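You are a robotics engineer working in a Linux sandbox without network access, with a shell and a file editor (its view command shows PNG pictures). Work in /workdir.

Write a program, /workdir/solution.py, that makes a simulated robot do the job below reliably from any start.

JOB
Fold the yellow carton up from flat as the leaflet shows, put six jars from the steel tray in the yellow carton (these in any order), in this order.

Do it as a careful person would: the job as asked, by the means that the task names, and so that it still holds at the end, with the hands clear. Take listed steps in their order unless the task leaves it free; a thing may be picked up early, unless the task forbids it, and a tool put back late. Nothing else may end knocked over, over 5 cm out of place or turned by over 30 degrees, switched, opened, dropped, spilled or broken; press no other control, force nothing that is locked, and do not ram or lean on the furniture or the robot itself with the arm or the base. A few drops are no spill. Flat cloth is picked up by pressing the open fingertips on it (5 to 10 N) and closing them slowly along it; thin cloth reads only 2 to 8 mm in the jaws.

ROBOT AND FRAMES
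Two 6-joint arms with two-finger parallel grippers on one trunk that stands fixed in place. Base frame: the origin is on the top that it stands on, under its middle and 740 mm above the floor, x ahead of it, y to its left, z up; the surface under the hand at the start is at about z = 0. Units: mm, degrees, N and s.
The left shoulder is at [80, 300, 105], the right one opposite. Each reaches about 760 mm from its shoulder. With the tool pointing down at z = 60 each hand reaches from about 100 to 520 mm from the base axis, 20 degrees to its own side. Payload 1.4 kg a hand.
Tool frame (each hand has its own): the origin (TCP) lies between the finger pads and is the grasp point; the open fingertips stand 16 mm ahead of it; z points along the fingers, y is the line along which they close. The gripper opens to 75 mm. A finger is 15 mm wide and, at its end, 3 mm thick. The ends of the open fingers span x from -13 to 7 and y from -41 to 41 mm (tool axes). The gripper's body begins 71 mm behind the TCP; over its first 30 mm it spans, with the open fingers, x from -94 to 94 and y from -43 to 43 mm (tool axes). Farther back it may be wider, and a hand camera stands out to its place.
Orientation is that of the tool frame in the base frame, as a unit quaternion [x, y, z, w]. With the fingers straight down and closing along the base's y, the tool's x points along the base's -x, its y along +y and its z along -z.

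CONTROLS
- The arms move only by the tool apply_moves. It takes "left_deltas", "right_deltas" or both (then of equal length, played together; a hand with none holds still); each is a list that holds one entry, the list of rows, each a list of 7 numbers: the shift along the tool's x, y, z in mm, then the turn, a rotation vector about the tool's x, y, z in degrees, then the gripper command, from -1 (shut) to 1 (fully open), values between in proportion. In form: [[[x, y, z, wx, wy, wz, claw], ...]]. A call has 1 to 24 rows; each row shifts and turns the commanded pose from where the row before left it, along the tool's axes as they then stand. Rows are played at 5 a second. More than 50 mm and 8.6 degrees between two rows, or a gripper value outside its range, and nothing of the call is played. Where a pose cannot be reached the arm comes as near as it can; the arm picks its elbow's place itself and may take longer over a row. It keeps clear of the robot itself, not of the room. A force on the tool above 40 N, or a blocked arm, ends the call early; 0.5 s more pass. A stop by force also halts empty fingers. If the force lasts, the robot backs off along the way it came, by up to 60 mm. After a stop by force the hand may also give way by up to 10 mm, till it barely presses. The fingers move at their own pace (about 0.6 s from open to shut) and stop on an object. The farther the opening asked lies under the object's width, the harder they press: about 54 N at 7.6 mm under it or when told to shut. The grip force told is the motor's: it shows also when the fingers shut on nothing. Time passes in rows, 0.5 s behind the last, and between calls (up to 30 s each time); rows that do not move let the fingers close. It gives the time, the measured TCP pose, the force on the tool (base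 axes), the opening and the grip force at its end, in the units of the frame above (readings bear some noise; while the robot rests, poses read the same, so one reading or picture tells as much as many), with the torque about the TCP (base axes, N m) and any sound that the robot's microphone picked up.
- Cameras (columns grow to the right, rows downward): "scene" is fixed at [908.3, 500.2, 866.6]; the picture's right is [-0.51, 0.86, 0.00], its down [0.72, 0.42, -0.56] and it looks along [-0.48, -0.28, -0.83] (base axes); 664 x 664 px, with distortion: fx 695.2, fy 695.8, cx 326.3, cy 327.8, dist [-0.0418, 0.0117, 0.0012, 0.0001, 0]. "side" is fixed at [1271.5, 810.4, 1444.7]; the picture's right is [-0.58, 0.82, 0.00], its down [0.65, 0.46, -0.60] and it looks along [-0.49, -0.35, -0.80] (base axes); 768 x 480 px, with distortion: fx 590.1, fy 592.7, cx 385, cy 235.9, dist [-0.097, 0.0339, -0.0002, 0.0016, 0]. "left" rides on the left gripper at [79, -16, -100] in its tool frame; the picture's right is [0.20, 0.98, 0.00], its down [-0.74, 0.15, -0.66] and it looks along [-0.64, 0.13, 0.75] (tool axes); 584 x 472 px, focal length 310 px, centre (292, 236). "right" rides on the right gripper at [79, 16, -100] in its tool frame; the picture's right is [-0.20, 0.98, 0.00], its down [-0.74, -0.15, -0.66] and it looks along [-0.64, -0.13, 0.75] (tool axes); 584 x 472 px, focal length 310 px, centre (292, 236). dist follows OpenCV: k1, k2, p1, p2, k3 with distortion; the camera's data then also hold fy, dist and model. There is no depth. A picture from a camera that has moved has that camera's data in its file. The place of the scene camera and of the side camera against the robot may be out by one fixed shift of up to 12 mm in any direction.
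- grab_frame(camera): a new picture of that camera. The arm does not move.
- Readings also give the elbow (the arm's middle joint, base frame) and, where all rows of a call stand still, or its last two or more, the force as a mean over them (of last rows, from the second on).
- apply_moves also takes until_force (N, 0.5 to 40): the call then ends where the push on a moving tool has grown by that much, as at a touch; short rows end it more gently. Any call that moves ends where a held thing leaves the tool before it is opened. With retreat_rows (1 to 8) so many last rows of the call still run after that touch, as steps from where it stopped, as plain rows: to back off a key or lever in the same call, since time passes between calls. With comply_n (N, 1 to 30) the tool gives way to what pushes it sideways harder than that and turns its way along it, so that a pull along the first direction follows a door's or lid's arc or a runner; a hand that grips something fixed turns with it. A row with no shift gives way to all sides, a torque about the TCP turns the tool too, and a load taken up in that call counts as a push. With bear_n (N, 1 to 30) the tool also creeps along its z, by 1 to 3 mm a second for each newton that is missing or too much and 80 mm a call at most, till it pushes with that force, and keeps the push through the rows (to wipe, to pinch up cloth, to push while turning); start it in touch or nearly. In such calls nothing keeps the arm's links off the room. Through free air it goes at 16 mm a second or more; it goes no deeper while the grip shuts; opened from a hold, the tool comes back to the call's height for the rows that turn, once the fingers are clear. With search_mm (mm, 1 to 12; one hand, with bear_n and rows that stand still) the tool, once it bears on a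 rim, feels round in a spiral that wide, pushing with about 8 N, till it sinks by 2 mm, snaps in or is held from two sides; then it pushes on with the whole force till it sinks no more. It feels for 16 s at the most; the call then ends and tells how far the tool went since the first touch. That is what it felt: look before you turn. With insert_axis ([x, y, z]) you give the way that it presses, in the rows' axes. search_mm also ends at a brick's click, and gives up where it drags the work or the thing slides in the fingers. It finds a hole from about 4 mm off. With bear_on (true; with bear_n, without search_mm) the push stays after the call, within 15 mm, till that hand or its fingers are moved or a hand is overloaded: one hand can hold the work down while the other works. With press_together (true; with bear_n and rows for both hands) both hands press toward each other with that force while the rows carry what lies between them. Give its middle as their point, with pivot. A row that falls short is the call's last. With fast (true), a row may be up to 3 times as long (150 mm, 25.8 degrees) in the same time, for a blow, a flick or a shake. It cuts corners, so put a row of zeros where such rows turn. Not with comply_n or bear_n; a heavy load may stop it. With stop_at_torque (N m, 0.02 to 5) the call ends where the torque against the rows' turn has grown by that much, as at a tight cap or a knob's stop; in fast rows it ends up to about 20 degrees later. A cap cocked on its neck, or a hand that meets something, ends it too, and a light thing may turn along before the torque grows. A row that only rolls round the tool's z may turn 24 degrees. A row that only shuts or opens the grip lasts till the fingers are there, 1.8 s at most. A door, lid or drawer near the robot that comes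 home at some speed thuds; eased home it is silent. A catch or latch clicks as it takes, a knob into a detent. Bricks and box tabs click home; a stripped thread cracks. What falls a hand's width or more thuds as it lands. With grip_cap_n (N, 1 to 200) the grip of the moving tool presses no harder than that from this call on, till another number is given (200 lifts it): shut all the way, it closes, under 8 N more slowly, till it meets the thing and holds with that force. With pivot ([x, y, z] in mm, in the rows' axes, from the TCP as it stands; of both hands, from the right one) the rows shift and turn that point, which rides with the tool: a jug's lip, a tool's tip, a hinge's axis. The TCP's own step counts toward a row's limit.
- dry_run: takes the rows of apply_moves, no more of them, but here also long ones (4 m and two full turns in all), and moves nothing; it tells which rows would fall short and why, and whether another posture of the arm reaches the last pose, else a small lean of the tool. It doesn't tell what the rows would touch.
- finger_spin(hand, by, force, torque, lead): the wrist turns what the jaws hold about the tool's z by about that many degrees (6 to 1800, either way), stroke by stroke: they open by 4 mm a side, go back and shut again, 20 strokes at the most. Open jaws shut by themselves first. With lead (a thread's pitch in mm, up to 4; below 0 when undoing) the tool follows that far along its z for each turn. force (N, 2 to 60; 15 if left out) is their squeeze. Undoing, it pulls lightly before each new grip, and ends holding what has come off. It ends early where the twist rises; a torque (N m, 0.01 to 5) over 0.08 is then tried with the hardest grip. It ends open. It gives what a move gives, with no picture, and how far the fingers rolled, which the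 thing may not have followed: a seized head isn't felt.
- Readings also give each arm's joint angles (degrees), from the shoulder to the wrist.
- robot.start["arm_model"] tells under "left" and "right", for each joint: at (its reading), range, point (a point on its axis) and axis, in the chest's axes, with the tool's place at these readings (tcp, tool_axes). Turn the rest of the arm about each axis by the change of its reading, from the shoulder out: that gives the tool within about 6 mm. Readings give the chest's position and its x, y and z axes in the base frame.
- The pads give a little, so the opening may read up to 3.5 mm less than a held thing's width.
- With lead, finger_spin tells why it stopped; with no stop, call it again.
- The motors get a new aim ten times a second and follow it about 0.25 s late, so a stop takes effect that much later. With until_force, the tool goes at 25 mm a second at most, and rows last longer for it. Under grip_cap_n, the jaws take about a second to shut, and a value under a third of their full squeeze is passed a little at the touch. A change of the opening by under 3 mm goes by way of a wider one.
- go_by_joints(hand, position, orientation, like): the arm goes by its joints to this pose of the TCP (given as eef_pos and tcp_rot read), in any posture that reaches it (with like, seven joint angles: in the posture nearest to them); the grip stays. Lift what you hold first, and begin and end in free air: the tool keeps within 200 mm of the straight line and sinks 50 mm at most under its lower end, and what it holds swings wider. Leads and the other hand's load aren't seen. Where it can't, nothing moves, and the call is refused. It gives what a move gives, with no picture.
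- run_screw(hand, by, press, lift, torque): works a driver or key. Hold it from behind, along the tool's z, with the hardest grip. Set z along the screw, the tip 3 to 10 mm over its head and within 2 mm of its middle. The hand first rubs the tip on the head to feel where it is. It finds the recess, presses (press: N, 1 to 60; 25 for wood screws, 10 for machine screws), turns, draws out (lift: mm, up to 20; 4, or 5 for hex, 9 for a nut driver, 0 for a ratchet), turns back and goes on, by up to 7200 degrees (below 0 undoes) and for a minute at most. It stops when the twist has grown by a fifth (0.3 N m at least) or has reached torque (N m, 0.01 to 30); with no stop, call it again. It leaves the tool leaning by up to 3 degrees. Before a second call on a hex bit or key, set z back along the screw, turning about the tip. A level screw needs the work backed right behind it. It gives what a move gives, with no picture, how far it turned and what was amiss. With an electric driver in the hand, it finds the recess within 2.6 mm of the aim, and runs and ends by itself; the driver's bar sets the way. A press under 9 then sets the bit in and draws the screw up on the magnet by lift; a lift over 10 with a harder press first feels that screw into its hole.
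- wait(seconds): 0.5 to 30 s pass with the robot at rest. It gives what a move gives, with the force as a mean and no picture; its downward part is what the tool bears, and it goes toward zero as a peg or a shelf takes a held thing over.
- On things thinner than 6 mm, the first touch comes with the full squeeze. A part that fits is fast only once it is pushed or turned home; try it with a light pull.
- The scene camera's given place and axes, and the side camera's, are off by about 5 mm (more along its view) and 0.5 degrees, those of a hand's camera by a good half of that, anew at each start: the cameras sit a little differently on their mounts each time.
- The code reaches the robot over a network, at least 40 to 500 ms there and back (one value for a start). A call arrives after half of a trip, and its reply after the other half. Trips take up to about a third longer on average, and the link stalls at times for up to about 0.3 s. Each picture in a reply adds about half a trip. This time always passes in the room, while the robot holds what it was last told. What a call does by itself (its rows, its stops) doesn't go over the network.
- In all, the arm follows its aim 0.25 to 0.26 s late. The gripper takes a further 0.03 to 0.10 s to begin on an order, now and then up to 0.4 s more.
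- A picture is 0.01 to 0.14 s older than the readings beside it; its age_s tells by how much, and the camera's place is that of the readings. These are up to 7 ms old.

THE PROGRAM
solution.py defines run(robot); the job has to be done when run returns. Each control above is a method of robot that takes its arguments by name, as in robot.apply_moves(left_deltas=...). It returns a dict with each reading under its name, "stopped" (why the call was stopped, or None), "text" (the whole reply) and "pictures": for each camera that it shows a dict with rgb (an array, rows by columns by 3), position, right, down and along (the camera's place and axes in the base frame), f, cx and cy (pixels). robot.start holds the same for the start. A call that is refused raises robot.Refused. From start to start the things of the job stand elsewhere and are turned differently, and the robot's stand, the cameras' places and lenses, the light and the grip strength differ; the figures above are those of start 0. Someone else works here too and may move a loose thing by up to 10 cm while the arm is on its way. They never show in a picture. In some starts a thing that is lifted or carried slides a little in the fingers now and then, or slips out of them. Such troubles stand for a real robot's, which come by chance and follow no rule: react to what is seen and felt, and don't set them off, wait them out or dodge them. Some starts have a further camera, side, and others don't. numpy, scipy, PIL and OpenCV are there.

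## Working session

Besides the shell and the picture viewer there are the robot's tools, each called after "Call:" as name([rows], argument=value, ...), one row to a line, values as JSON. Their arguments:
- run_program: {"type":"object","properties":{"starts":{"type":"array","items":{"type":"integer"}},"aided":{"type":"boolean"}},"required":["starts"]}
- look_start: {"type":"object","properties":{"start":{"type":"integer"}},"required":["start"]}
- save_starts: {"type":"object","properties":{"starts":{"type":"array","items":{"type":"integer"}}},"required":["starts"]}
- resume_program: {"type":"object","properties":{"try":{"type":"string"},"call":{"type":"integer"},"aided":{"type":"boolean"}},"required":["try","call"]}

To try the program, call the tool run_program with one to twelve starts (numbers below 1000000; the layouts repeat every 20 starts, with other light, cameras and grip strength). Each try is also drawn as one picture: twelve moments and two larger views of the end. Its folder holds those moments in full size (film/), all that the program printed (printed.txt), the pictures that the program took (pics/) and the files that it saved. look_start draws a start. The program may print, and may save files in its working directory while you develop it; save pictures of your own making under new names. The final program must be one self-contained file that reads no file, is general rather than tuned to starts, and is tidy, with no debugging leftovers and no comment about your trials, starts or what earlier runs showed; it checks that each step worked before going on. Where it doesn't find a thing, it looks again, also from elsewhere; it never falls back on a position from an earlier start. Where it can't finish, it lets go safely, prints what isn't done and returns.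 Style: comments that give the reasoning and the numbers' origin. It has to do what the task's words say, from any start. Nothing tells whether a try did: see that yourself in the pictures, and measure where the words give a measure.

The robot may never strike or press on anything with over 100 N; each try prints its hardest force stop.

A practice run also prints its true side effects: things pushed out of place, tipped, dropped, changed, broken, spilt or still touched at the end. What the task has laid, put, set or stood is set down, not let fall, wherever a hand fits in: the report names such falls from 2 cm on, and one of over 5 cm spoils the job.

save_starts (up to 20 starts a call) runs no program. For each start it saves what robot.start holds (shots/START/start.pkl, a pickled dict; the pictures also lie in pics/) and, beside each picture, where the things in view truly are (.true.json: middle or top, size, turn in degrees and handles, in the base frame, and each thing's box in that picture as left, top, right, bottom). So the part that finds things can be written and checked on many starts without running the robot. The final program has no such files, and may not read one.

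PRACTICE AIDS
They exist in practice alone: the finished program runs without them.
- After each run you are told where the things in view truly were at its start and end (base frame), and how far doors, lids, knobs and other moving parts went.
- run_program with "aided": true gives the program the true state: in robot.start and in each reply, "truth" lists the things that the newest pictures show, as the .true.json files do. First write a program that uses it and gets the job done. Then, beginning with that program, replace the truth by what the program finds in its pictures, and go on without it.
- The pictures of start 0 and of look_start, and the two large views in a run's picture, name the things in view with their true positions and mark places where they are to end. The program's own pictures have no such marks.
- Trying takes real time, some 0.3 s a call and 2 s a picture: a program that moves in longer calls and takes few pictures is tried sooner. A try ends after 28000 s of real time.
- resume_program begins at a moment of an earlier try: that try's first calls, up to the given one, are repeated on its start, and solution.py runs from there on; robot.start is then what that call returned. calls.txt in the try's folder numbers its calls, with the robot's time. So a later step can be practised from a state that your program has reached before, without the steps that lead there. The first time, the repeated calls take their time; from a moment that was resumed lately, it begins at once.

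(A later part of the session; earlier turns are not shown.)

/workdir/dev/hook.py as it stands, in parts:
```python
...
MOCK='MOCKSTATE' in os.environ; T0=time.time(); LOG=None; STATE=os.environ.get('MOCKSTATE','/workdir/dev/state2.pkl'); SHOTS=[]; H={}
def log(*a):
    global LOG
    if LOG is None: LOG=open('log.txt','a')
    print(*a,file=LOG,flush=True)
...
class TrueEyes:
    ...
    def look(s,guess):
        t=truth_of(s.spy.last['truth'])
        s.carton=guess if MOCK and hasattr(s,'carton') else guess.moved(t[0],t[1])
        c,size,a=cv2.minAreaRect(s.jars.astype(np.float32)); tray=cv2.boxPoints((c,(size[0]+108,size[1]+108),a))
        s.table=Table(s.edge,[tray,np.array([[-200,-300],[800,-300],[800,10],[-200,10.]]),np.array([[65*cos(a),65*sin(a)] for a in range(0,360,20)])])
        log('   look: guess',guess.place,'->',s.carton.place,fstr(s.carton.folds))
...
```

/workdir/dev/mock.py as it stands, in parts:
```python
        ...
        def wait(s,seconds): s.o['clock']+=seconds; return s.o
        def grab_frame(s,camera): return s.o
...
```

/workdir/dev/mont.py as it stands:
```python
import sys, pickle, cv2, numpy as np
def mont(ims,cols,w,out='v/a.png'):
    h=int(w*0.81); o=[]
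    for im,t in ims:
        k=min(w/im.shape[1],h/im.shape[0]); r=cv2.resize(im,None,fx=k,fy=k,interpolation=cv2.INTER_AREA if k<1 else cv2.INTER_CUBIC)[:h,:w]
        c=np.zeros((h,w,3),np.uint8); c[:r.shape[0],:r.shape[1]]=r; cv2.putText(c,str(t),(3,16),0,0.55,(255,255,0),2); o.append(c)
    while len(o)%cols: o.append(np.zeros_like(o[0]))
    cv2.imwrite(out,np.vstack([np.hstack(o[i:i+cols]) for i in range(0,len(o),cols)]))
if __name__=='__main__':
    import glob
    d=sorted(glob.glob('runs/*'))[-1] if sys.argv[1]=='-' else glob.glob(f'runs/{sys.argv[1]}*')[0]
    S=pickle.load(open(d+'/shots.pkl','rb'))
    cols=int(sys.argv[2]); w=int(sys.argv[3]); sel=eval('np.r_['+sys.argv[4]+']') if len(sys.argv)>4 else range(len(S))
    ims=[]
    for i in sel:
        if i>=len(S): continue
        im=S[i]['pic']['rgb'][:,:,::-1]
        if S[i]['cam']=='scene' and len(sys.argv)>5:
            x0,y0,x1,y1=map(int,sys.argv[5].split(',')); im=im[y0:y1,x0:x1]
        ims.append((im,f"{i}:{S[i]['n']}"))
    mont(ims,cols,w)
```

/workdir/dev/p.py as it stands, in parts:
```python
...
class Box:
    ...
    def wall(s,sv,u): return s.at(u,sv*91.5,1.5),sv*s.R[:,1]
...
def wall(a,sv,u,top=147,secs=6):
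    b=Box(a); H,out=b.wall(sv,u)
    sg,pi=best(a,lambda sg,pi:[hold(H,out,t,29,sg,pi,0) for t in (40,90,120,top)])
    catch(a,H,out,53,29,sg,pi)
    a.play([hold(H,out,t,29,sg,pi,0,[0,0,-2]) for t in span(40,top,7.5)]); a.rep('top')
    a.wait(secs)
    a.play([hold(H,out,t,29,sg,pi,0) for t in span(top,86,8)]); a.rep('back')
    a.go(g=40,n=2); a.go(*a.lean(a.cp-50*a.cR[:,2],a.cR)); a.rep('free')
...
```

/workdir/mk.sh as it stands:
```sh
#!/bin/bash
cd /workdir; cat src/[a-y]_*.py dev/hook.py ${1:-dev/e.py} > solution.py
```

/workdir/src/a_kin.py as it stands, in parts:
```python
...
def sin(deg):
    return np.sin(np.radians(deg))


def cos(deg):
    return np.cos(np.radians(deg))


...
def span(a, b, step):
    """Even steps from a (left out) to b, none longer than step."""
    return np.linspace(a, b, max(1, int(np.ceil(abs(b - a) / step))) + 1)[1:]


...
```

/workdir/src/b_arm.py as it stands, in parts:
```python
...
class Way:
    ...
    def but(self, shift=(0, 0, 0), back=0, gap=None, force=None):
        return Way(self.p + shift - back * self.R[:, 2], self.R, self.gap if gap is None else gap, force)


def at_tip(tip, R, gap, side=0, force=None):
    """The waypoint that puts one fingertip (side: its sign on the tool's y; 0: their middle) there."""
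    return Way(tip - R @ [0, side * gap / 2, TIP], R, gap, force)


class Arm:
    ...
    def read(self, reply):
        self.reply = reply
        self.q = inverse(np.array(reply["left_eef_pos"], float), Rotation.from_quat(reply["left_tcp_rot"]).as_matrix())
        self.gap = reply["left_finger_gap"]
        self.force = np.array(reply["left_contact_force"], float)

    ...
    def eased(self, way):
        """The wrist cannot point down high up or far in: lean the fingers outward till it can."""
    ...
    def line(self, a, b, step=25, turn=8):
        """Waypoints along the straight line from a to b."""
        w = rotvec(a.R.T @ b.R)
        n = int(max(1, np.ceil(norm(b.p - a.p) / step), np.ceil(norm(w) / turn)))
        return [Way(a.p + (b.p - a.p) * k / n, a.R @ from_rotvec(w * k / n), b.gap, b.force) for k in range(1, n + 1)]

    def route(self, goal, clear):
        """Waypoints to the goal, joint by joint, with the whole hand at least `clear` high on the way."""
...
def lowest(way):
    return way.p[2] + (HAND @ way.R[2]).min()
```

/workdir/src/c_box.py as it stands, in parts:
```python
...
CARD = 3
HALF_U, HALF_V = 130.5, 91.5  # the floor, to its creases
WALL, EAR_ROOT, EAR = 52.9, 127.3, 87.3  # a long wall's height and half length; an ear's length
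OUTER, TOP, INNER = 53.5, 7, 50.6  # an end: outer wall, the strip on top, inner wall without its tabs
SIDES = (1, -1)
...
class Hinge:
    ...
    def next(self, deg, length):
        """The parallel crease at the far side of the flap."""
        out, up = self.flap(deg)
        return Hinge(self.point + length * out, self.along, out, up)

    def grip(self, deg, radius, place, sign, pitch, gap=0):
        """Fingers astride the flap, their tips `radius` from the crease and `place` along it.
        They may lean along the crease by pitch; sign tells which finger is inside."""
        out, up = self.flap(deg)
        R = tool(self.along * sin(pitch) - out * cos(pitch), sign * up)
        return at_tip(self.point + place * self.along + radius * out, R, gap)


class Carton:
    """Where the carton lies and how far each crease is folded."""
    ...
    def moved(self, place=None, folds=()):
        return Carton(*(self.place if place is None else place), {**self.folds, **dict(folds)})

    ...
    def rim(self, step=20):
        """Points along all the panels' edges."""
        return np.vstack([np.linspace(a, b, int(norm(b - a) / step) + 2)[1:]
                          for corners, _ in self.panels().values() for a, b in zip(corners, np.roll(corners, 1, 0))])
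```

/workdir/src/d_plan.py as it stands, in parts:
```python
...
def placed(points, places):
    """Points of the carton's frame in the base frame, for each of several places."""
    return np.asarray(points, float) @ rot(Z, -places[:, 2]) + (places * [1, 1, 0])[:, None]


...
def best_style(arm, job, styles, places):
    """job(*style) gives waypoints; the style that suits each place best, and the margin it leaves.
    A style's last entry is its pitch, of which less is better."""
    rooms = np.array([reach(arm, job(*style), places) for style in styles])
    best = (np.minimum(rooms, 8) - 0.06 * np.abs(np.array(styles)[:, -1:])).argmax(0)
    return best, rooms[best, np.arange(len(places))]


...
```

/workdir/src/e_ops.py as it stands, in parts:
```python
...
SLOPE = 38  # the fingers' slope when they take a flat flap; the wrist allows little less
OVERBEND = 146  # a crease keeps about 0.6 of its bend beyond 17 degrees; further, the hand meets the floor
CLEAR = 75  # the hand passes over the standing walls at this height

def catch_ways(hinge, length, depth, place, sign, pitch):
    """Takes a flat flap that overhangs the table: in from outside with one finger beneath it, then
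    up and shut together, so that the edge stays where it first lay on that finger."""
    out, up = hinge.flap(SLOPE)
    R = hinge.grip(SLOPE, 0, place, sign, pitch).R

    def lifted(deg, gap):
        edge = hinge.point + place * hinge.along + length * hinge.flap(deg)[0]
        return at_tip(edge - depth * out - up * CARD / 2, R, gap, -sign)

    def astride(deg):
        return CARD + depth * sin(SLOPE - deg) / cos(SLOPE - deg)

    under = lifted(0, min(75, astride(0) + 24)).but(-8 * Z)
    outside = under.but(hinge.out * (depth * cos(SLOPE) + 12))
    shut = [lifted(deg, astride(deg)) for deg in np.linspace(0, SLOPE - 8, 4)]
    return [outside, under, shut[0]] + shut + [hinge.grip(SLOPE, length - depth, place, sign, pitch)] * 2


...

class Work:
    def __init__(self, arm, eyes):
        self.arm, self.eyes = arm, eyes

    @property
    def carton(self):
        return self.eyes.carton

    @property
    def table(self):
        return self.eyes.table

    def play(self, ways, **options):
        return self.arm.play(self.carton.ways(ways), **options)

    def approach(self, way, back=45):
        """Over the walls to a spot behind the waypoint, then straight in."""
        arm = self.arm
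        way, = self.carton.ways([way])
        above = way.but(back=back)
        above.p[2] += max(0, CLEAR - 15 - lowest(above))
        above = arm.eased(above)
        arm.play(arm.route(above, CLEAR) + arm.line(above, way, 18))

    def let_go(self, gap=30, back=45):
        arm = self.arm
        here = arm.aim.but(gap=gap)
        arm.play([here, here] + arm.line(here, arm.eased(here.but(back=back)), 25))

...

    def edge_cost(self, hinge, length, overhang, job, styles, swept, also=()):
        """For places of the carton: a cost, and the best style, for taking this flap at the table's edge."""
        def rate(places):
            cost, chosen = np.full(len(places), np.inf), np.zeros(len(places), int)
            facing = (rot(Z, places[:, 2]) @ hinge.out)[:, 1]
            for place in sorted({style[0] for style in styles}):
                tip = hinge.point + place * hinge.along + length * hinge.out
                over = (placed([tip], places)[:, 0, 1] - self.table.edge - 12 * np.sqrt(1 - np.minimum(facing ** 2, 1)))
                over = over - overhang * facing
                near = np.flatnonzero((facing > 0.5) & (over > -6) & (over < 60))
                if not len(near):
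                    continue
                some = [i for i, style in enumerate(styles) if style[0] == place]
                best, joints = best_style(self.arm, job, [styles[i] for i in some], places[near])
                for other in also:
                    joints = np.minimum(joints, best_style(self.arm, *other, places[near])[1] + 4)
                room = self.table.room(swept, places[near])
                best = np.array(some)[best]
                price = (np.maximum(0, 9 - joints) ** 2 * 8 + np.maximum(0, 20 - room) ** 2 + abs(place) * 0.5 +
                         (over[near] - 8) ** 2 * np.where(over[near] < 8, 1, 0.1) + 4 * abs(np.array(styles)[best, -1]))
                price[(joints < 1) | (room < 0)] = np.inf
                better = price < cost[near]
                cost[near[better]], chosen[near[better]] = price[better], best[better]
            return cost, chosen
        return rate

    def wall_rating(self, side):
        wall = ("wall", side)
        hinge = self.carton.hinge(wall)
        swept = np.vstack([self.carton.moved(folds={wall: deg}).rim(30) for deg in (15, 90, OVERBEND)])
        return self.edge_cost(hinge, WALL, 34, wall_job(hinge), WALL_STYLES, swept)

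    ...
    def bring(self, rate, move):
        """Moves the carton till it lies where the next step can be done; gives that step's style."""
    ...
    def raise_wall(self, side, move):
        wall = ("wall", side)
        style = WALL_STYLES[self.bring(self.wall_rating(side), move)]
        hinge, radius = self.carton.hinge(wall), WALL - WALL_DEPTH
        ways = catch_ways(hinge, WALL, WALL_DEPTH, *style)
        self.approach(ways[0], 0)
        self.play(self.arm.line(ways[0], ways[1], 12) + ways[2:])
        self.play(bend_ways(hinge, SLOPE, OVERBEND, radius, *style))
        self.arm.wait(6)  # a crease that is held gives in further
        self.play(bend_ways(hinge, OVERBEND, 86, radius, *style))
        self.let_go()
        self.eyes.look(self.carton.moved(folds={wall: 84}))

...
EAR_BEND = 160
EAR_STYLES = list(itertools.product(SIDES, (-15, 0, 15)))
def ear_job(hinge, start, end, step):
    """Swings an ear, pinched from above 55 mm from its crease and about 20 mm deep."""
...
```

View /workdir/v/a.png

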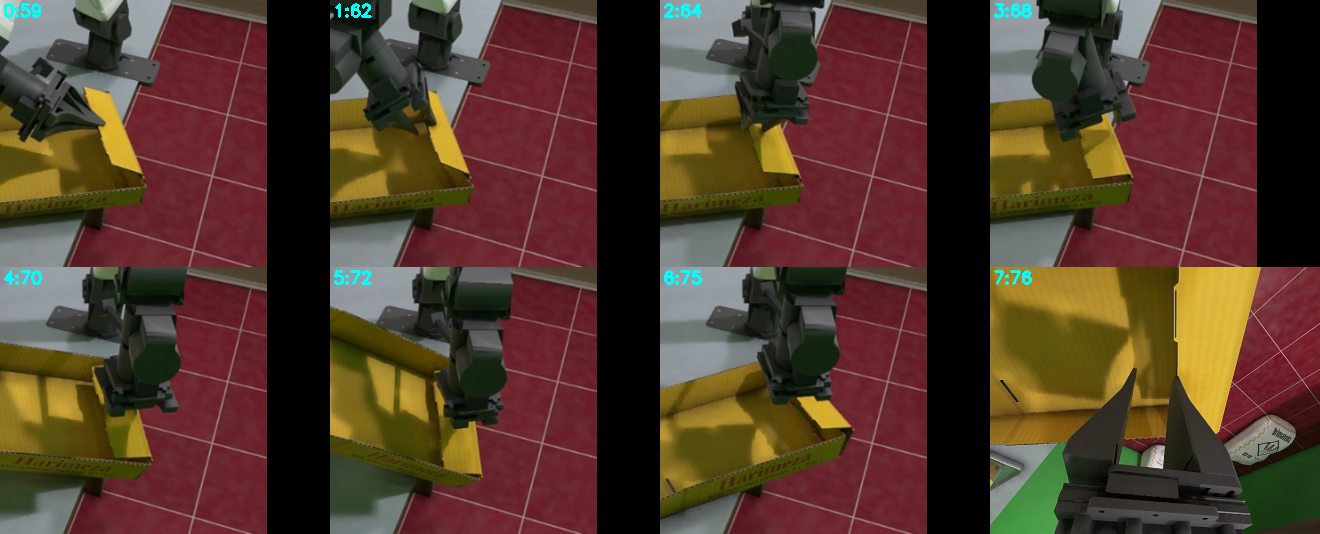

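```bash
cd /workdir
python3 - <<'E'
s=open('src/e_ops.py').read()
i=s.index("def catch_ways"); j=s.index("class Work")
s=s[:i]+'''def catch_ways(flap, length, depth, place, sign, pitch):
    """Takes a flat flap that overhangs the table: in from outside with one finger beneath it, then
    up and shut together, so that the edge stays where it first lay on that finger.
    flap(deg) gives the held panel's crease and fold when that panel slopes by deg."""
    hinge, fold = flap(SLOPE)
    out, up = hinge.flap(fold)
    held = hinge.grip(fold, length - depth, place, sign, pitch)

    def lifted(deg, gap):
        hinge, fold = flap(deg)
        edge = hinge.point + place * hinge.along + length * hinge.flap(fold)[0]
        return at_tip(edge - depth * out - up * CARD / 2, held.R, gap, -sign)

    def astride(deg):
        return CARD + depth * sin(SLOPE - deg) / cos(SLOPE - deg)

    under = lifted(0, astride(0) + 26).but(-9 * Z)
    outside = under.but(flap(0)[0].out * (depth * cos(SLOPE) + 12))
    shut = [lifted(deg, astride(deg)) for deg in np.linspace(0, SLOPE - 8, 4)]
    return [outside, under, shut[0]] + shut + [held] * 2


def bend_ways(flap, start, end, radius, place, sign, pitch, step=8):
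    return [hinge.grip(fold, radius, place, sign, pitch).but(2 * Z) for hinge, fold in map(flap, span(start, end, step))]


WALL_DEPTH = 24
WALL_STYLES = list(itertools.product((-90, -45, 0, 45, 90), SIDES, range(-30, 31, 10)))


def wall_flap(hinge):
    return lambda deg: (hinge, deg)


def wall_job(flap):
    def job(*style):
        return catch_ways(flap, WALL, WALL_DEPTH, *style)[:2] + bend_ways(flap, 0, OVERBEND, WALL - WALL_DEPTH, *style, 37)
    return job


'''+s[j:]
s=s.replace("wall_job(hinge), WALL_STYLES","wall_job(wall_flap(hinge)), WALL_STYLES")
s=s.replace("""        hinge, radius = self.carton.hinge(wall), WALL - WALL_DEPTH
        ways = catch_ways(hinge,""","""        flap, radius = wall_flap(self.carton.hinge(wall)), WALL - WALL_DEPTH
        ways = catch_ways(flap,""").replace("bend_ways(hinge, SLOPE","bend_ways(flap, SLOPE").replace("bend_ways(hinge, OVERBEND","bend_ways(flap, OVERBEND")
open('src/e_ops.py','w').write(s)
E
cat > src/f_end.py <<'E'
INNER_DEPTH = 19
INNER_GRIP = INNER - INNER_DEPTH
END_LENGTH = OUTER + TOP + INNER
END_STYLES = list(itertools.product((0,), SIDES, range(-30, 31, 10)))
END = ("outer", "top", "inner")


def end_hinge(hinge, outer, top):
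    """The inner wall's crease, for these folds of the two creases below it."""
    return hinge.next(outer, OUTER).next(top, TOP)


def end_flap(carton, side):
    """How an end bends when its inner wall is turned. The loose carton takes up no sideways force,
    so all three creases carry the same moment. Each is springy about where it rests, and yields past
    its former greatest bend; the two on top are twice as stiff; the ears stop the outer wall."""
    hinge = carton.hinge(("outer", side))
    strain = np.arange(0, 120.)[:, None] / [1, 2, 2]
    folds = np.maximum([carton.folds[name, side] for name in END] + strain, (strain - 10) / 0.4)
    folds[:, 0] = np.minimum(folds[:, 0], 92)

    def flap(deg):
        outer, top = (np.interp(deg, folds.sum(1), folds[:, k]) for k in (0, 1))
        return end_hinge(hinge, outer, top), deg - outer - top
    return flap


LIFT = 135


def lift_rating(self, side):
    flap = end_flap(self.carton, side)

    def job(*style):
        return catch_ways(flap, INNER, INNER_DEPTH, *style)[:2] + bend_ways(flap, 0, LIFT, INNER_GRIP, *style, 37)

    ears = [(ear_job(self.carton.hinge(ear), 0, EAR_BEND, 40), EAR_STYLES)
            for ear in (("ear", side, v) for v in SIDES) if self.carton.folds[ear] < 60]
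    return self.edge_cost(self.carton.hinge(("outer", side)), END_LENGTH, 34, job, END_STYLES, self.carton.rim(30), ears, 150)


def lift_end(self, side):
    style = END_STYLES[self.bring(lift_rating(self, side), self.carry)]
    flap = end_flap(self.carton, side)
    ways = catch_ways(flap, INNER, INNER_DEPTH, *style)
    self.approach(ways[0], 0)
    self.play(self.arm.line(ways[0], ways[1], 12) + ways[2:])
    self.play(bend_ways(flap, SLOPE, LIFT, INNER_GRIP, *style))
    self.arm.wait(3)
    bent = self.carton.moved(folds={("outer", side): 46, ("top", side): 5, ("inner", side): 5})
    self.play(bend_ways(end_flap(bent, side), LIFT, 62, INNER_GRIP, *style))
    self.let_go(30, 35)
    self.eyes.look(bent)


def press_way(hinge, sign, pitch, outer, roll, lean, gap, finger, force, radius=INNER_GRIP):
    """One fingertip (1: the one toward the carton's middle) bears on the inner wall, which is turned
    by roll against the outer wall."""
    inner = end_hinge(hinge, outer, roll / 2)
    out, up = inner.flap(roll / 2)
    R = hinge.grip(lean, 0, 0, sign, pitch).R
    return at_tip(inner.point + radius * out - up * CARD / 2, R, gap, finger * sign, -force * Z)


def glide(keys):
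    """Even steps between rows of numbers; each row begins with the number of steps that lead to it."""
    keys = np.array(keys, float)
    return [a[1:] + (b[1:] - a[1:]) * k / b[0] for a, b in zip(keys, keys[1:]) for k in range(1, int(b[0]) + 1)]


ROLL = 152


def roll_ways(carton, side, sign, pitch):
    hinge, flap = carton.hinge(("outer", side)), end_flap(carton, side)
    start = max(70, sum(carton.folds[name, side] for name in END))
    ways = bend_ways(flap, start - 1, start, INNER_GRIP, 0, sign, pitch) + bend_ways(flap, start, ROLL, INNER_GRIP, 0, sign, pitch)
    # steps, share of the pitch, outer, roll, lean, gap, finger, force
    keys = [(0, 1, 88, 64, ROLL, 3, -1, 0), (2, 1, 89, 68, 142, 14, -1, 2), (4, 0.6, 90, 88, 118, 26, -1, 4),
            (4, 0.3, 90, 115, 108, 26, -1, 6), (4, 0.3, 90, 140, 108, 26, -1, 6)]
    return ways, [press_way(hinge, sign, pitch * share, *key) for share, *key in glide(keys)]


def table_cost(self, spots, job, styles):
    """For places of the carton: a cost, and the best style, for a job that presses on these spots."""
    def rate(places):
        cost, chosen = np.full(len(places), np.inf), np.zeros(len(places), int)
        inside = self.table.edge - placed(spots, places)[..., 1].max(1)
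        near = np.flatnonzero(inside > 0)
        if len(near):
            chosen[near], joints = best_style(self.arm, job, styles, places[near])
            price = np.maximum(0, 9 - joints) ** 2 * 8 + np.maximum(0, 20 - inside[near]) ** 2
            cost[near] = np.where(joints < 1, np.inf, price + 6 * abs(np.array(styles)[chosen[near], -1]))
        return cost, chosen
    return rate


def roll_end(self, side):
    def job(_, sign, pitch):
        pinched, pressed = roll_ways(self.carton, side, sign, pitch)
        return [pinched[0].but(back=25)] + pinched[::-4] + pressed[::-6]

    style = END_STYLES[self.bring(table_cost(self, [[side * HALF_U, v, 0] for v in (-20, 20)], job, END_STYLES), self.carry)]
    log('style', style)
    pinched, pressed = roll_ways(self.carton, side, *style[1:])
    self.approach(pinched[0].but(gap=44), 30)
    self.play([pinched[0]] * 2 + pinched)
    for i in (0,2,6,10): self.play(pressed[i:i+(4 if i else 2)])
    self.arm.wait(4)
    self.arm.robot.grab_frame(camera='scene')
    hinge = self.carton.hinge(("outer", side))
    keys = [(0, 90, 140, 108, 26, -1, 6), (3, 86, 105, 108, 26, -1, 3), (4, 66, 70, 108, 26, -1, 0)]
    back = [press_way(hinge, style[1], style[2] * 0.3, *key) for key in glide(keys)]
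    self.play(back + [back[-1].but([side * 10, 0, 25])])
    self.eyes.look(self.carton.moved(folds={("outer", side): 60, ("top", side): 35, ("inner", side): 35}))


E
python3 - <<'E'
s=open('/workdir/src/e_ops.py').read()
s=s.replace("swept, also=()):","swept, also=(), slack=60):").replace("(over < 60)","(over < slack)").replace("np.where(over[near] < 8, 1, 0.1)","np.where(over[near] < 8, 1, (20 / slack) ** 2)")
open('/workdir/src/e_ops.py','w').write(s)
E
cat > dev/e.py <<'E'
CALL=41
@guard
def run(w,arm,spy):
    if MOCK: w.eyes.look(Carton(368,256,-67).moved(folds={('wall',1):83,('wall',-1):79,('ear',-1,1):83,('ear',-1,-1):83}))
    lift_end(w,-1); spy.grab_frame(camera='scene')
    roll_end(w,-1)
    spy.grab_frame(camera='scene');spy.grab_frame(camera='left')
E
./mk.sh; python3 dev/mock.py 8; grep -E "look|style" /tmp/mock/log.txt | cut -c1-150
```

```text
8 59s  real 7
   look: guess [0. 0. 0.] -> [293. 197.  -1.] 
   look: guess [368. 256. -67.] -> [368. 256. -67.] w+83 w-79 e-+83 e--83
   look: guess [370.  280.  -52.5] -> [370.  280.  -52.5] w+83 w-79 e-+83 e--83
   look: guess [370.  280.  -52.5] -> [370.  280.  -52.5] w+83 w-79 e-+83 e--83 o-46 t-5 i-5
   look: guess [360.  270.   67.5] -> [360.  270.   67.5] w+83 w-79 e-+83 e--83 o-46 t-5 i-5
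style (0, 1, -10)
   look: guess [360.  270.   67.5] -> [360.  270.   67.5] w+83 w-79 e-+83 e--83 o-60 t-35 i-35
```

Call:
resume_program(try="runs/012_start8", call=41, aided=true)

```text
start 8: the program ran to its end; ended at 189 s after 27 calls; force stops 0; side effects: none; picture: runs/015_start8/film.png
truly, at the start (base frame, mm): yellow carton middle [293.0, 197.0, 2.0], turned 179.0 degrees; jar middle [710.0, 294.0, 54.0], turned 161.0 degrees; yellow carton inside top [293.0, 193.0, 3.0], turned 179.0 degrees; jar middle [794.0, 275.0, 54.0], turned 178.0 degrees; jar middle [755.0, 104.0, 54.0], turned 153.0 degrees; jar middle [691.0, 208.0, 54.0], turned 170.0 degrees; jar middle [775.0, 189.0, 54.0], turned -174.0 degrees; jar middle [671.0, 123.0, 54.0], turned 175.0 degrees; yellow carton left front ear middle [464.0, 311.0, 2.0], turned to 0.0 degrees (shut 90.0, open 0.0); yellow carton front wall middle [295.0, 315.0, 2.0], turned to 0.0 degrees (shut 90.0, open 0.0); yellow carton left outer wall middle [450.0, 194.0, 2.0], turned to 0.0 degrees (shut 90.0, open 0.0); yellow carton left wall top middle [480.0, 194.0, 2.0], turned to 0.0 degrees (shut 90.0, open 0.0); leaflet middle [362.0, -116.0, 133.0], turned -178.0 degrees; yellow carton left inner wall middle [510.0, 193.0, 2.0], turned to 0.0 degrees (shut 90.0, open 0.0); yellow carton left back ear middle [460.0, 77.0, 2.0], turned to 0.0 degrees (shut 90.0, open 0.0); yellow carton back wall middle [291.0, 79.0, 2.0], turned to 0.0 degrees (shut 90.0, open 0.0)
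truly, at the end (base frame, mm): yellow carton middle [395.0, 334.0, 2.0], turned -113.0 degrees; jar middle [710.0, 294.0, 54.0], turned 161.0 degrees; yellow carton inside top [398.0, 333.0, 3.0], turned -113.0 degrees; jar middle [794.0, 275.0, 54.0], turned 178.0 degrees; jar middle [755.0, 104.0, 54.0], turned 153.0 degrees; jar middle [691.0, 208.0, 54.0], turned 170.0 degrees; jar middle [775.0, 189.0, 54.0], turned -174.0 degrees; jar middle [671.0, 123.0, 54.0], turned 175.0 degrees; yellow carton right inner wall middle [315.0, 150.0, 29.0], turned to 49.9 degrees (shut 90.0, open 0.0); yellow carton right front ear middle [292.0, 235.0, 34.0], turned to 83.1 degrees (shut 90.0, open 0.0); yellow carton right back ear middle [392.0, 188.0, 33.0], turned to 78.8 degrees (shut 90.0, open 0.0); yellow carton right wall top middle [321.0, 162.0, 5.0], turned to 13.1 degrees (shut 90.0, open 0.0); yellow carton right outer wall middle [333.0, 190.0, 3.0], turned to 2.4 degrees (shut 90.0, open 0.0); leaflet middle [362.0, -116.0, 133.0], turned -178.0 degrees; yellow carton front wall middle [306.0, 372.0, 28.0], turned to 79.9 degrees (shut 90.0, open 0.0); yellow carton back wall middle [483.0, 297.0, 28.0], turned to 80.2 degrees (shut 90.0, open 0.0)
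truly, parts that move: yellow carton left front ear turns from 90 (shut) to 0 (open) degrees: 0 at the start, 0 to 0.3 on the way, 0.3 at the end; yellow carton front wall turns from 90 (shut) to 0 (open) degrees: 0 at the start, 0 to 81.4 on the way, 79.9 at the end; yellow carton left outer wall turns from 90 (shut) to 0 (open) degrees: 0 at the start, 0 to 0.9 on the way, 0.7 at the end; yellow carton left wall top turns from 90 (shut) to 0 (open) degrees: 0 at the start, 0 to 0 on the way, 0 at the end; yellow carton left inner wall turns from 90 (shut) to 0 (open) degrees: 0 at the start, 0 to 0 on the way, 0 at the end; yellow carton left back ear turns from 90 (shut) to 0 (open) degrees: 0 at the start, -0.8 to 0 on the way, -0.8 at the end; yellow carton back wall turns from 90 (shut) to 0 (open) degrees: 0 at the start, 0 to 80.6 on the way, 80.2 at the end; yellow carton right back ear turns from 90 (shut) to 0 (open) degrees: 80.3 at the start, 78.8 to 80.3 on the way, 78.8 at the end
```

```bash
cd /workdir; ./L; python3 dev/mont.py - 4 330 0:4 200,130,630,480
```

```text
resume 38 0.34 122.9 123.6
 look: guess [382. 287. -56.] -> [368. 256. -67.] w+81 w-81 e-+83 e--80
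42 130s approach p [276 216 45] e [-1 -1 1] f [0 0 1] g 44.2 | [368 256 -67] w-81 e--80 w+81 e-+83
43 131s carry p [277 217 45] e [-1 -1 1] f [1 -1 1] g 1.9 | [367 256 -67] w-80 e--80 w+81 e-+83
44 132s carry p [271 229 46] e [-1 -1 0] f [1 -2 0] g 1.9 | [350 288 -54] w-80 e--80 w+81 e-+83
45 134s let_go p [265 226 91] e [-1 0 0] f [-1 1 -4] g 29.8 | [350 288 -54] w-80 e--80 w+81 e-+83
 look: guess [350. 290. -52.5] -> [350. 288. -54.] w+81 w-80 e-+83 e--80
46 139s approach p [196 488 41] e [-1 -1 2] f [1 1 1] g 44.0 | [350 288 -54] e--80 e-+83 w-80 w+81
47 140s approach p [196 490 8] e [-1 1 2] f [0 -4 2] g 44.0 | [350 288 -54] e--80 e-+83 w-80 w+81
48 143s lift_end p [216 464 53] e [2 -2 1] f [0 0 0] g 2.8 | [348 285 -55] z8 t3 i-12 t-11 o-9 e--80 e-+82 w-80 w+81
49 146s lift_end p [285 370 96] e [1 0 0] f [-6 3 -2] g 2.8 | [380 245 -53] z25 t7 i-82 t-30 o-13 e--80 e-+82 w-80 w+81
50 150s lift_end p [285 369 96] e [1 0 0] f [-2 0 0] g 2.8 | [380 245 -53] z25 t7 i-84 t-30 o-12 e--80 e-+82 w-80 w+81
51 152s lift_end p [233 441 91] e [0 1 0] f [1 -4 -1] g 2.8 | [354 271 -55] z26 t7 i-40 t-13 o-2 e--80 e-+82 w-80 w+81
52 154s let_go p [214 444 119] e [0 -1 -1] f [1 0 -1] g 29.6 | [356 267 -55] i-42 t-13 e--80 e-+82 w-80 w+81
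 look: guess [350. 288. -54.] -> [356. 267. -55.] w+81 w-80 e-+82 e--80 t-13 i-42
54 161s approach p [435 324 47] e [-1 1 3] f [-3 0 0] g 43.7 | [356 267 -55] w+81 e-+82 w-80 e--80
55 162s carry p [435 324 46] e [-1 1 2] f [3 0 1] g 2.0 | [356 267 -55] w+81 e-+82 w-80 e--80
56 167s carry p [280 329 49] e [0 1 2] f [3 2 1] g 2.0 | [371 292 -294] z4 t1 w+80 e-+82 w-80 e--80
57 168s let_go p [272 330 92] e [-1 0 1] f [-3 -3 -2] g 30.1 | [371 292 -293] w+80 e-+82 w-80 e--80
 look: guess [370. 290. 67.5] -> [371. 292. -293.] w+80 w-80 e-+82 e--80 t-13 i-42
style (0, 1, -20)
58 172s approach p [286 105 59] e [0 1 2] f [-1 0 0] g 44.1 | [371 292 -293] i-42 t-13 e-+82 e--80 w+80 w-80
59 176s roll_end p [321 189 80] e [0 0 0] f [-5 -3 0] g 1.9 | [381 308 -294] z11 t6 i-100 o-18 e-+86 t-27 e--80 w+79 w-80
60 178s roll_end p [331 221 73] e [-1 0 0] f [0 1 -2] g 13.8 | [395 334 -293] e-+83 o-2 e--80 i-50 t-13 w+79 w-80
61 179s roll_end p [334 229 61] e [-3 0 -1] f [-1 1 0] g 26.0 | [395 334 -293] e-+84 o-2 e--80 i-50 t-13 w+80 w-80
62 180s roll_end p [335 226 49] e [-2 0 1] f [-7 0 -2] g 26.0 | [395 334 -293] e-+87 o-2 e--80 t-13 i-50 w+80 w-80
63 182s roll_end p [333 220 37] e [-1 0 3] f [1 1 1] g 26.0 | [395 334 -293] e-+84 o-2 e--79 t-13 i-50 w+80 w-80
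64 186s roll_end p [332 220 37] e [-1 0 3] f [1 1 0] g 26.0 | [395 334 -293] e-+84 o-2 e--79 t-13 i-50 w+80 w-80
66 189s roll_end p [319 181 116] e [-3 0 -1] f [-6 1 -3] g 26.0 | [395 334 -293] i-50 e-+83 e--79 t-13 o-2 w+80 w-80
 look: guess [371. 292. -293.] -> [395. 334. -293.] w+80 w-80 e-+83 e--79 o-2 t-13 i-50
real 203
```

View /workdir/v/a.png

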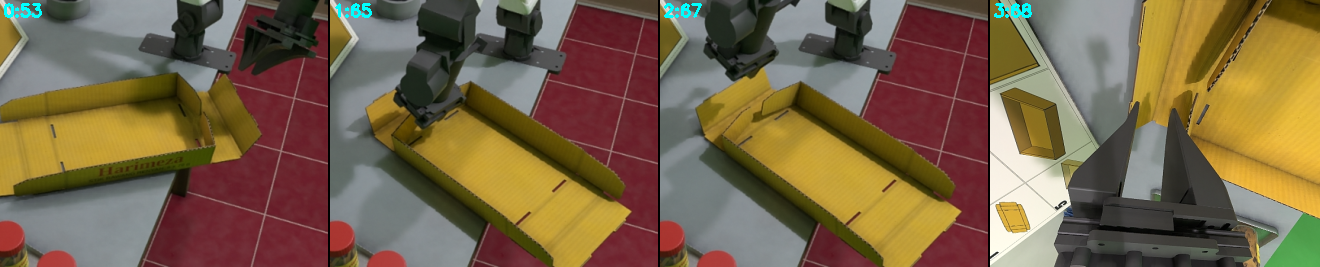

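```bash
cd /workdir
python3 - <<'E'
s=open('src/f_end.py').read()
i=s.index("def end_flap"); j=s.index("def press_way")
s=s[:i]+'''def end_flap(carton, side):
    """How an end bends when its inner wall is turned. The loose carton takes up no sideways force,
    so all three creases carry the same moment. Each gives like a spring up to its former greatest
    bend; then the inner crease, the shortest, yields most."""
    hinge = carton.hinge(("outer", side))
    rest = np.array([carton.folds[name, side] for name in END])
    worked = np.minimum(np.maximum(rest, 0) / 0.6 + 13, 92)
    folds = np.array([2 * rest - worked, worked, worked + [0, 30, 70]])

    def flap(deg):
        outer, top = (np.interp(deg, folds.sum(1), folds[:, k]) for k in (0, 1))
        return end_hinge(hinge, outer, top), deg - outer - top
    return flap


END_DEPTH, LIFT = 68, 97


def lift_rating(self, side):
    hinge = self.carton.hinge(("outer", side))
    flap = wall_flap(hinge)

    def job(*style):
        return catch_ways(flap, END_LENGTH, END_DEPTH, *style)[:2] + bend_ways(flap, 0, LIFT, END_LENGTH - END_DEPTH, *style, 37)

    ears = [(ear_job(self.carton.hinge(ear), 0, EAR_BEND, 40), EAR_STYLES)
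            for ear in (("ear", side, v) for v in SIDES) if self.carton.folds[ear] < 60]
    return self.edge_cost(hinge, END_LENGTH, 80, job, END_STYLES, self.carton.rim(30), ears, 100)


def lift_end(self, side):
    style = END_STYLES[self.bring(lift_rating(self, side), self.carry)]
    flap, radius = wall_flap(self.carton.hinge(("outer", side))), END_LENGTH - END_DEPTH
    ways = catch_ways(flap, END_LENGTH, END_DEPTH, *style)
    self.approach(ways[0], 0)
    self.play(self.arm.line(ways[0], ways[1], 14) + ways[2:])
    self.play(bend_ways(flap, SLOPE, LIFT, radius, *style))
    self.arm.wait(4)
    self.play(bend_ways(flap, LIFT, 60, radius, *style))
    self.let_go(30, 85)
    self.eyes.look(self.carton.moved(folds={("outer", side): 52}))


'''+s[j:]
open('src/f_end.py','w').write(s)
s=open('src/e_ops.py').read()
s=s.replace("under = lifted(0, astride(0) + 26)","under = lifted(0, min(75, astride(0) + 26))")
open('src/e_ops.py','w').write(s)
E
./mk.sh; python3 dev/mock.py 8; grep -E "look|style" /tmp/mock/log.txt | cut -c1-150
```

```text
8 58s  real 6
   look: guess [0. 0. 0.] -> [293. 197.  -1.] 
   look: guess [368. 256. -67.] -> [368. 256. -67.] w+83 w-79 e-+83 e--83
   look: guess [360. 280. -45.] -> [360. 280. -45.] w+83 w-79 e-+83 e--83
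   look: guess [360. 280. -45.] -> [360. 280. -45.] w+83 w-79 e-+83 e--83 o-52
   look: guess [360.  270.   67.5] -> [360.  270.   67.5] w+83 w-79 e-+83 e--83 o-52
style (0, 1, -10)
   look: guess [360.  270.   67.5] -> [360.  270.   67.5] w+83 w-79 e-+83 e--83 o-60 t-35 i-35
```

Call:
resume_program(try="runs/012_start8", call=41, aided=true)

```text
start 8: the program ran to its end; ended at 187 s after 26 calls; force stops 0; side effects: none; picture: runs/016_start8/film.png
truly, at the start (base frame, mm): yellow carton middle [293.0, 197.0, 2.0], turned 179.0 degrees; jar middle [710.0, 294.0, 54.0], turned 161.0 degrees; yellow carton inside top [293.0, 193.0, 3.0], turned 179.0 degrees; jar middle [794.0, 275.0, 54.0], turned 178.0 degrees; jar middle [755.0, 104.0, 54.0], turned 153.0 degrees; jar middle [691.0, 208.0, 54.0], turned 170.0 degrees; jar middle [775.0, 189.0, 54.0], turned -174.0 degrees; jar middle [671.0, 123.0, 54.0], turned 175.0 degrees; yellow carton left front ear middle [464.0, 311.0, 2.0], turned to 0.0 degrees (shut 90.0, open 0.0); yellow carton front wall middle [295.0, 315.0, 2.0], turned to 0.0 degrees (shut 90.0, open 0.0); yellow carton left outer wall middle [450.0, 194.0, 2.0], turned to 0.0 degrees (shut 90.0, open 0.0); yellow carton left wall top middle [480.0, 194.0, 2.0], turned to 0.0 degrees (shut 90.0, open 0.0); leaflet middle [362.0, -116.0, 133.0], turned -178.0 degrees; yellow carton left inner wall middle [510.0, 193.0, 2.0], turned to 0.0 degrees (shut 90.0, open 0.0); yellow carton left back ear middle [460.0, 77.0, 2.0], turned to 0.0 degrees (shut 90.0, open 0.0); yellow carton back wall middle [291.0, 79.0, 2.0], turned to 0.0 degrees (shut 90.0, open 0.0)
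truly, at the end (base frame, mm): yellow carton middle [357.0, 271.0, 2.0], turned -113.0 degrees; jar middle [710.0, 294.0, 54.0], turned 161.0 degrees; yellow carton inside top [361.0, 270.0, 3.0], turned -113.0 degrees; jar middle [794.0, 275.0, 54.0], turned 178.0 degrees; jar middle [755.0, 104.0, 54.0], turned 153.0 degrees; jar middle [691.0, 208.0, 54.0], turned 170.0 degrees; jar middle [775.0, 189.0, 54.0], turned -174.0 degrees; jar middle [671.0, 123.0, 54.0], turned 175.0 degrees; yellow carton right inner wall middle [283.0, 93.0, 60.0], turned to 0.8 degrees (shut 90.0, open 0.0); yellow carton right wall top middle [291.0, 112.0, 40.0], turned to 0.6 degrees (shut 90.0, open 0.0); yellow carton right outer wall middle [299.0, 132.0, 20.0], turned to 42.5 degrees (shut 90.0, open 0.0); yellow carton right front ear middle [255.0, 170.0, 34.0], turned to 82.5 degrees (shut 90.0, open 0.0); yellow carton right back ear middle [358.0, 125.0, 35.0], turned to 79.7 degrees (shut 90.0, open 0.0); yellow carton front wall middle [268.0, 309.0, 28.0], turned to 79.4 degrees (shut 90.0, open 0.0); yellow carton back wall middle [447.0, 234.0, 28.0], turned to 77.9 degrees (shut 90.0, open 0.0); leaflet middle [362.0, -116.0, 133.0], turned -178.0 degrees
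truly, parts that move: yellow carton left front ear turns from 90 (shut) to 0 (open) degrees: 0 at the start, -0.7 to 0 on the way, -0.7 at the end; yellow carton front wall turns from 90 (shut) to 0 (open) degrees: 0 at the start, 0 to 81.4 on the way, 79.4 at the end; yellow carton left outer wall turns from 90 (shut) to 0 (open) degrees: 0 at the start, 0 to 0.8 on the way, 0.7 at the end; yellow carton left wall top turns from 90 (shut) to 0 (open) degrees: 0 at the start, 0 to 0 on the way, 0 at the end; yellow carton left inner wall turns from 90 (shut) to 0 (open) degrees: 0 at the start, 0 to 0 on the way, 0 at the end; yellow carton left back ear turns from 90 (shut) to 0 (open) degrees: 0 at the start, -0.8 to 0 on the way, -0.8 at the end; yellow carton back wall turns from 90 (shut) to 0 (open) degrees: 0 at the start, 0 to 80.6 on the way, 77.9 at the end; yellow carton right back ear turns from 90 (shut) to 0 (open) degrees: 80.3 at the start, 79.7 to 99.2 on the way, 79.7 at the end
```

```bash
cd /workdir; ./L; python3 dev/mont.py - 4 330 0:4 200,130,630,480
```

```text
resume 38 0.34 122.9 123.6
 look: guess [382. 287. -56.] -> [368. 256. -67.] w+81 w-81 e-+83 e--80
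42 129s approach p [277 216 45] e [-1 -1 1] f [2 -3 2] g 44.2 | [368 256 -67] w-81 e--80 w+81 e-+83
43 131s carry p [277 217 45] e [0 -1 1] f [2 -1 2] g 2.3 | [368 256 -67] w-80 e--80 w+81 e-+83
44 132s carry p [291 211 47] e [0 1 0] f [3 -3 0] g 2.3 | [361 280 -46] z3 t1 w-80 e--80 w+81 e-+83
45 134s let_go p [284 206 91] e [-1 0 0] f [0 0 -3] g 29.8 | [361 280 -46] w-80 e--80 w+81 e-+83
 look: guess [360. 280. -45.] -> [361. 280. -46.] w+81 w-80 e-+83 e--80
46 139s approach p [191 456 -9] e [-1 0 3] f [0 0 0] g 74.9 | [361 280 -46] e-+83 e--80 w+81 w-80
47 142s lift_end p [240 406 39] e [2 -1 1] f [-1 3 -1] g 7.1 | [362 278 -46] z10 t3 t-7 o-18 i-4 e-+82 e--80 w+81 w-80
48 144s lift_end p [278 366 64] e [3 -3 2] f [-5 0 -1] g 2.3 | [364 273 -47] z6 t2 t-2 o-92 e-+102 e--99 w+80 w-78
49 149s lift_end p [278 366 64] e [3 -3 2] f [-2 0 0] g 2.3 | [364 273 -47] z6 t2 t-2 o-92 e-+102 e--99 w+80 w-78
50 151s lift_end p [253 396 56] e [3 1 1] f [1 -1 1] g 2.3 | [360 280 -46] z6 t2 o-57 e-+83 e--81 w+80 w-78
51 153s let_go p [222 423 128] e [2 -2 0] f [-2 -2 -2] g 30.3 | [360 280 -46] o-50 e--80 e-+83 w+80 w-78
 look: guess [361. 280. -46.] -> [360. 280. -46.] w+80 w-78 e-+83 e--80 o-50
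53 160s approach p [429 348 47] e [-2 -1 3] f [2 1 2] g 44.3 | [360 280 -46] w+80 e-+83 o-50 w-78
54 161s carry p [429 348 47] e [-2 -1 3] f [0 1 0] g 2.1 | [359 279 -46] w+80 e-+83 o-50 w-78
55 165s carry p [260 298 46] e [2 0 0] f [2 2 0] g 2.1 | [352 260 -293] z3 t1 w+79 e-+83 o-50 w-78
56 167s let_go p [250 300 89] e [-2 -1 -3] f [1 -1 -3] g 30.5 | [352 260 -293] w+79 e-+83 o-50
 look: guess [350. 260. 67.5] -> [352. 260. -293.] w+79 w-78 e-+83 e--80 o-50
style (0, 1, -10)
57 171s approach p [279 94 104] e [-2 -5 3] f [2 -4 2] g 44.0 | [357 271 -293] o-42 e-+82 e--80 w+79 w-78
58 174s roll_end p [316 183 87] e [0 -1 1] f [-6 -4 0] g 0.0 | [357 271 -293] e-+82 o-42 e--80 w+79 w-78
59 175s roll_end p [317 188 73] e [0 0 0] f [4 1 0] g 13.7 | [357 271 -293] e-+82 o-42 e--80 w+79 w-78
60 177s roll_end p [319 197 62] e [-2 0 0] f [-2 1 -1] g 26.2 | [357 271 -293] e-+82 o-42 e--80 w+79 w-78
61 178s roll_end p [319 194 50] e [0 0 3] f [6 1 2] g 26.2 | [357 271 -293] e-+82 o-42 e--80 w+79 w-78
62 180s roll_end p [316 187 38] e [0 -1 3] f [4 1 1] g 26.2 | [357 271 -293] o-42 e-+82 e--80 w+79 w-78
63 184s roll_end p [316 187 38] e [0 -1 2] f [0 0 1] g 26.2 | [357 271 -293] o-42 e-+82 e--80 w+79 w-78
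65 186s roll_end p [304 147 115] e [0 -1 -1] f [2 1 -2] g 26.2 | [357 271 -293] o-42 e-+82 e--80 w+79 w-78
 look: guess [352. 260. -293.] -> [357. 271. -293.] w+79 w-78 e-+82 e--80 o-42
real 183
```

View /workdir/v/a.png

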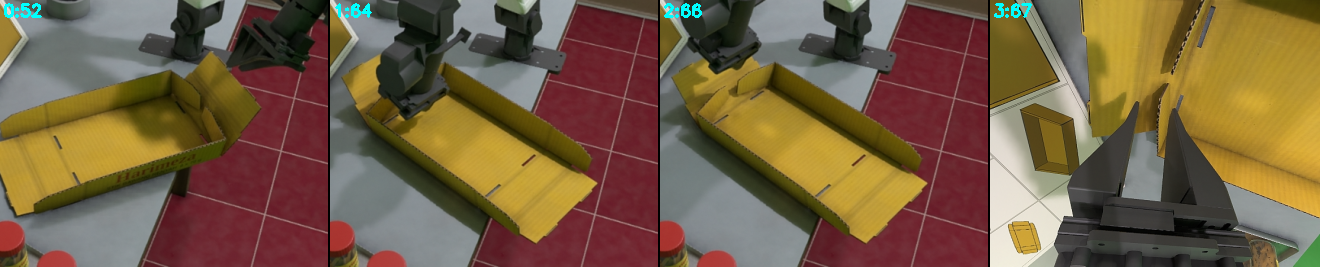

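```bash
cd /workdir; python3 - <<'E'
s=open('src/f_end.py').read()
s=s.replace("""    start = max(70, sum(carton.folds[name, side] for name in END))
    ways = bend_ways(flap, start - 1, start, INNER_GRIP, 0, sign, pitch) + bend_ways(flap, start, ROLL, INNER_GRIP, 0, sign, pitch)
""","""    rest = sum(carton.folds[name, side] for name in END)
    start = max(68, rest)  # the wrist may not reach a flatter pose; the closing fingers right the flap
    inner, fold = flap(rest)
    R = hinge.grip(start, 0, 0, sign, pitch).R
    edge = inner.point + INNER * inner.flap(fold)[0]
    ways = [at_tip(edge - INNER_DEPTH * hinge.flap(start)[0], R, 0)] + bend_ways(flap, start - 8, ROLL, INNER_GRIP, 0, sign, pitch)
""")
open('src/f_end.py','w').write(s)
s=open('src/e_ops.py').read()
s=s.replace("""        above = way.but(back=back)
        above.p[2] += max(0, CLEAR - 15 - lowest(above))
        above = arm.eased(above)
        arm.play(arm.route(above, CLEAR) + arm.line(above, way, 18))""","""        behind = way.but(back=back)
        above = arm.eased(behind.but(max(0, 62 - lowest(behind)) * Z))
        behind = arm.eased(behind)
        clear = max(CLEAR, self.carton.rim()[:, 2].max() + 20)
        arm.play(arm.route(above, clear) + arm.line(above, behind, 25) * bool(above.p[2] > behind.p[2] + 5) + arm.line(behind, way, 18) * bool(back))""")
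open('src/e_ops.py','w').write(s)
E
cat > dev/e.py <<'E'
CALL=56
@guard
def run(w,arm,spy):
    if MOCK: w.eyes.look(Carton(352,260,67).moved(folds={('wall',1):83,('wall',-1):79,('ear',-1,1):83,('ear',-1,-1):83,('outer',-1):50}))
    roll_end(w,-1)
    spy.grab_frame(camera='scene');spy.grab_frame(camera='left')
E
./mk.sh; python3 dev/mock.py 8; grep -E "look|style" /tmp/mock/log.txt | cut -c1-150
```

```text
8 19s  real 0
   look: guess [0. 0. 0.] -> [293. 197.  -1.] 
   look: guess [352. 260.  67.] -> [352. 260.  67.] w+83 w-79 e-+83 e--83 o-50
style (0, 1, -10)
   look: guess [352. 260.  67.] -> [352. 260.  67.] w+83 w-79 e-+83 e--83 o-60 t-35 i-35
```

Call:
resume_program(try="runs/016_start8", call=56, aided=true)

```text
start 8: the program ran to its end; ended at 187 s after 11 calls; force stops 0; side effects: none; picture: runs/017_start8/film.png
truly, at the start (base frame, mm): yellow carton middle [293.0, 197.0, 2.0], turned 179.0 degrees; jar middle [710.0, 294.0, 54.0], turned 161.0 degrees; yellow carton inside top [293.0, 193.0, 3.0], turned 179.0 degrees; jar middle [794.0, 275.0, 54.0], turned 178.0 degrees; jar middle [755.0, 104.0, 54.0], turned 153.0 degrees; jar middle [691.0, 208.0, 54.0], turned 170.0 degrees; jar middle [775.0, 189.0, 54.0], turned -174.0 degrees; jar middle [671.0, 123.0, 54.0], turned 175.0 degrees; yellow carton left front ear middle [464.0, 311.0, 2.0], turned to 0.0 degrees (shut 90.0, open 0.0); yellow carton front wall middle [295.0, 315.0, 2.0], turned to 0.0 degrees (shut 90.0, open 0.0); yellow carton left outer wall middle [450.0, 194.0, 2.0], turned to 0.0 degrees (shut 90.0, open 0.0); yellow carton left wall top middle [480.0, 194.0, 2.0], turned to 0.0 degrees (shut 90.0, open 0.0); leaflet middle [362.0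, -116.0, 133.0], turned -178.0 degrees; yellow carton left inner wall middle [510.0, 193.0, 2.0], turned to 0.0 degrees (shut 90.0, open 0.0); yellow carton left back ear middle [460.0, 77.0, 2.0], turned to 0.0 degrees (shut 90.0, open 0.0); yellow carton back wall middle [291.0, 79.0, 2.0], turned to 0.0 degrees (shut 90.0, open 0.0)
truly, at the end (base frame, mm): yellow carton middle [355.0, 261.0, 2.0], turned -113.0 degrees; jar middle [710.0, 294.0, 54.0], turned 161.0 degrees; yellow carton inside top [358.0, 259.0, 3.0], turned -113.0 degrees; jar middle [794.0, 275.0, 54.0], turned 178.0 degrees; jar middle [755.0, 104.0, 54.0], turned 153.0 degrees; jar middle [691.0, 208.0, 54.0], turned 170.0 degrees; jar middle [775.0, 189.0, 54.0], turned -174.0 degrees; jar middle [671.0, 123.0, 54.0], turned 175.0 degrees; yellow carton right inner wall middle [297.0, 126.0, 71.0], turned to 17.0 degrees (shut 90.0, open 0.0); yellow carton right wall top middle [291.0, 111.0, 47.0], turned to 56.1 degrees (shut 90.0, open 0.0); yellow carton right outer wall middle [297.0, 125.0, 22.0], turned to 51.7 degrees (shut 90.0, open 0.0); yellow carton right front ear middle [254.0, 160.0, 31.0], turned to 83.3 degrees (shut 90.0, open 0.0); yellow carton right back ear middle [352.0, 117.0, 32.0], turned to 81.7 degrees (shut 90.0, open 0.0); yellow carton front wall middle [268.0, 298.0, 28.0], turned to 83.8 degrees (shut 90.0, open 0.0); yellow carton back wall middle [442.0, 223.0, 28.0], turned to 81.8 degrees (shut 90.0, open 0.0); leaflet middle [362.0, -116.0, 133.0], turned -178.0 degrees
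truly, parts that move: yellow carton left front ear turns from 90 (shut) to 0 (open) degrees: 0 at the start, -0.7 to 0 on the way, -0.7 at the end; yellow carton front wall turns from 90 (shut) to 0 (open) degrees: 0 at the start, 0 to 86.2 on the way, 83.8 at the end; yellow carton left outer wall turns from 90 (shut) to 0 (open) degrees: 0 at the start, 0 to 0.8 on the way, 0.4 at the end; yellow carton left wall top turns from 90 (shut) to 0 (open) degrees: 0 at the start, 0 to 0 on the way, 0 at the end; yellow carton left inner wall turns from 90 (shut) to 0 (open) degrees: 0 at the start, 0 to 0 on the way, 0 at the end; yellow carton left back ear turns from 90 (shut) to 0 (open) degrees: 0 at the start, -0.8 to 0 on the way, -0.8 at the end; yellow carton back wall turns from 90 (shut) to 0 (open) degrees: 0 at the start, 0 to 86.2 on the way, 81.8 at the end; yellow carton right back ear turns from 90 (shut) to 0 (open) degrees: 80.3 at the start, 79.8 to 99.3 on the way, 81.7 at the end
```

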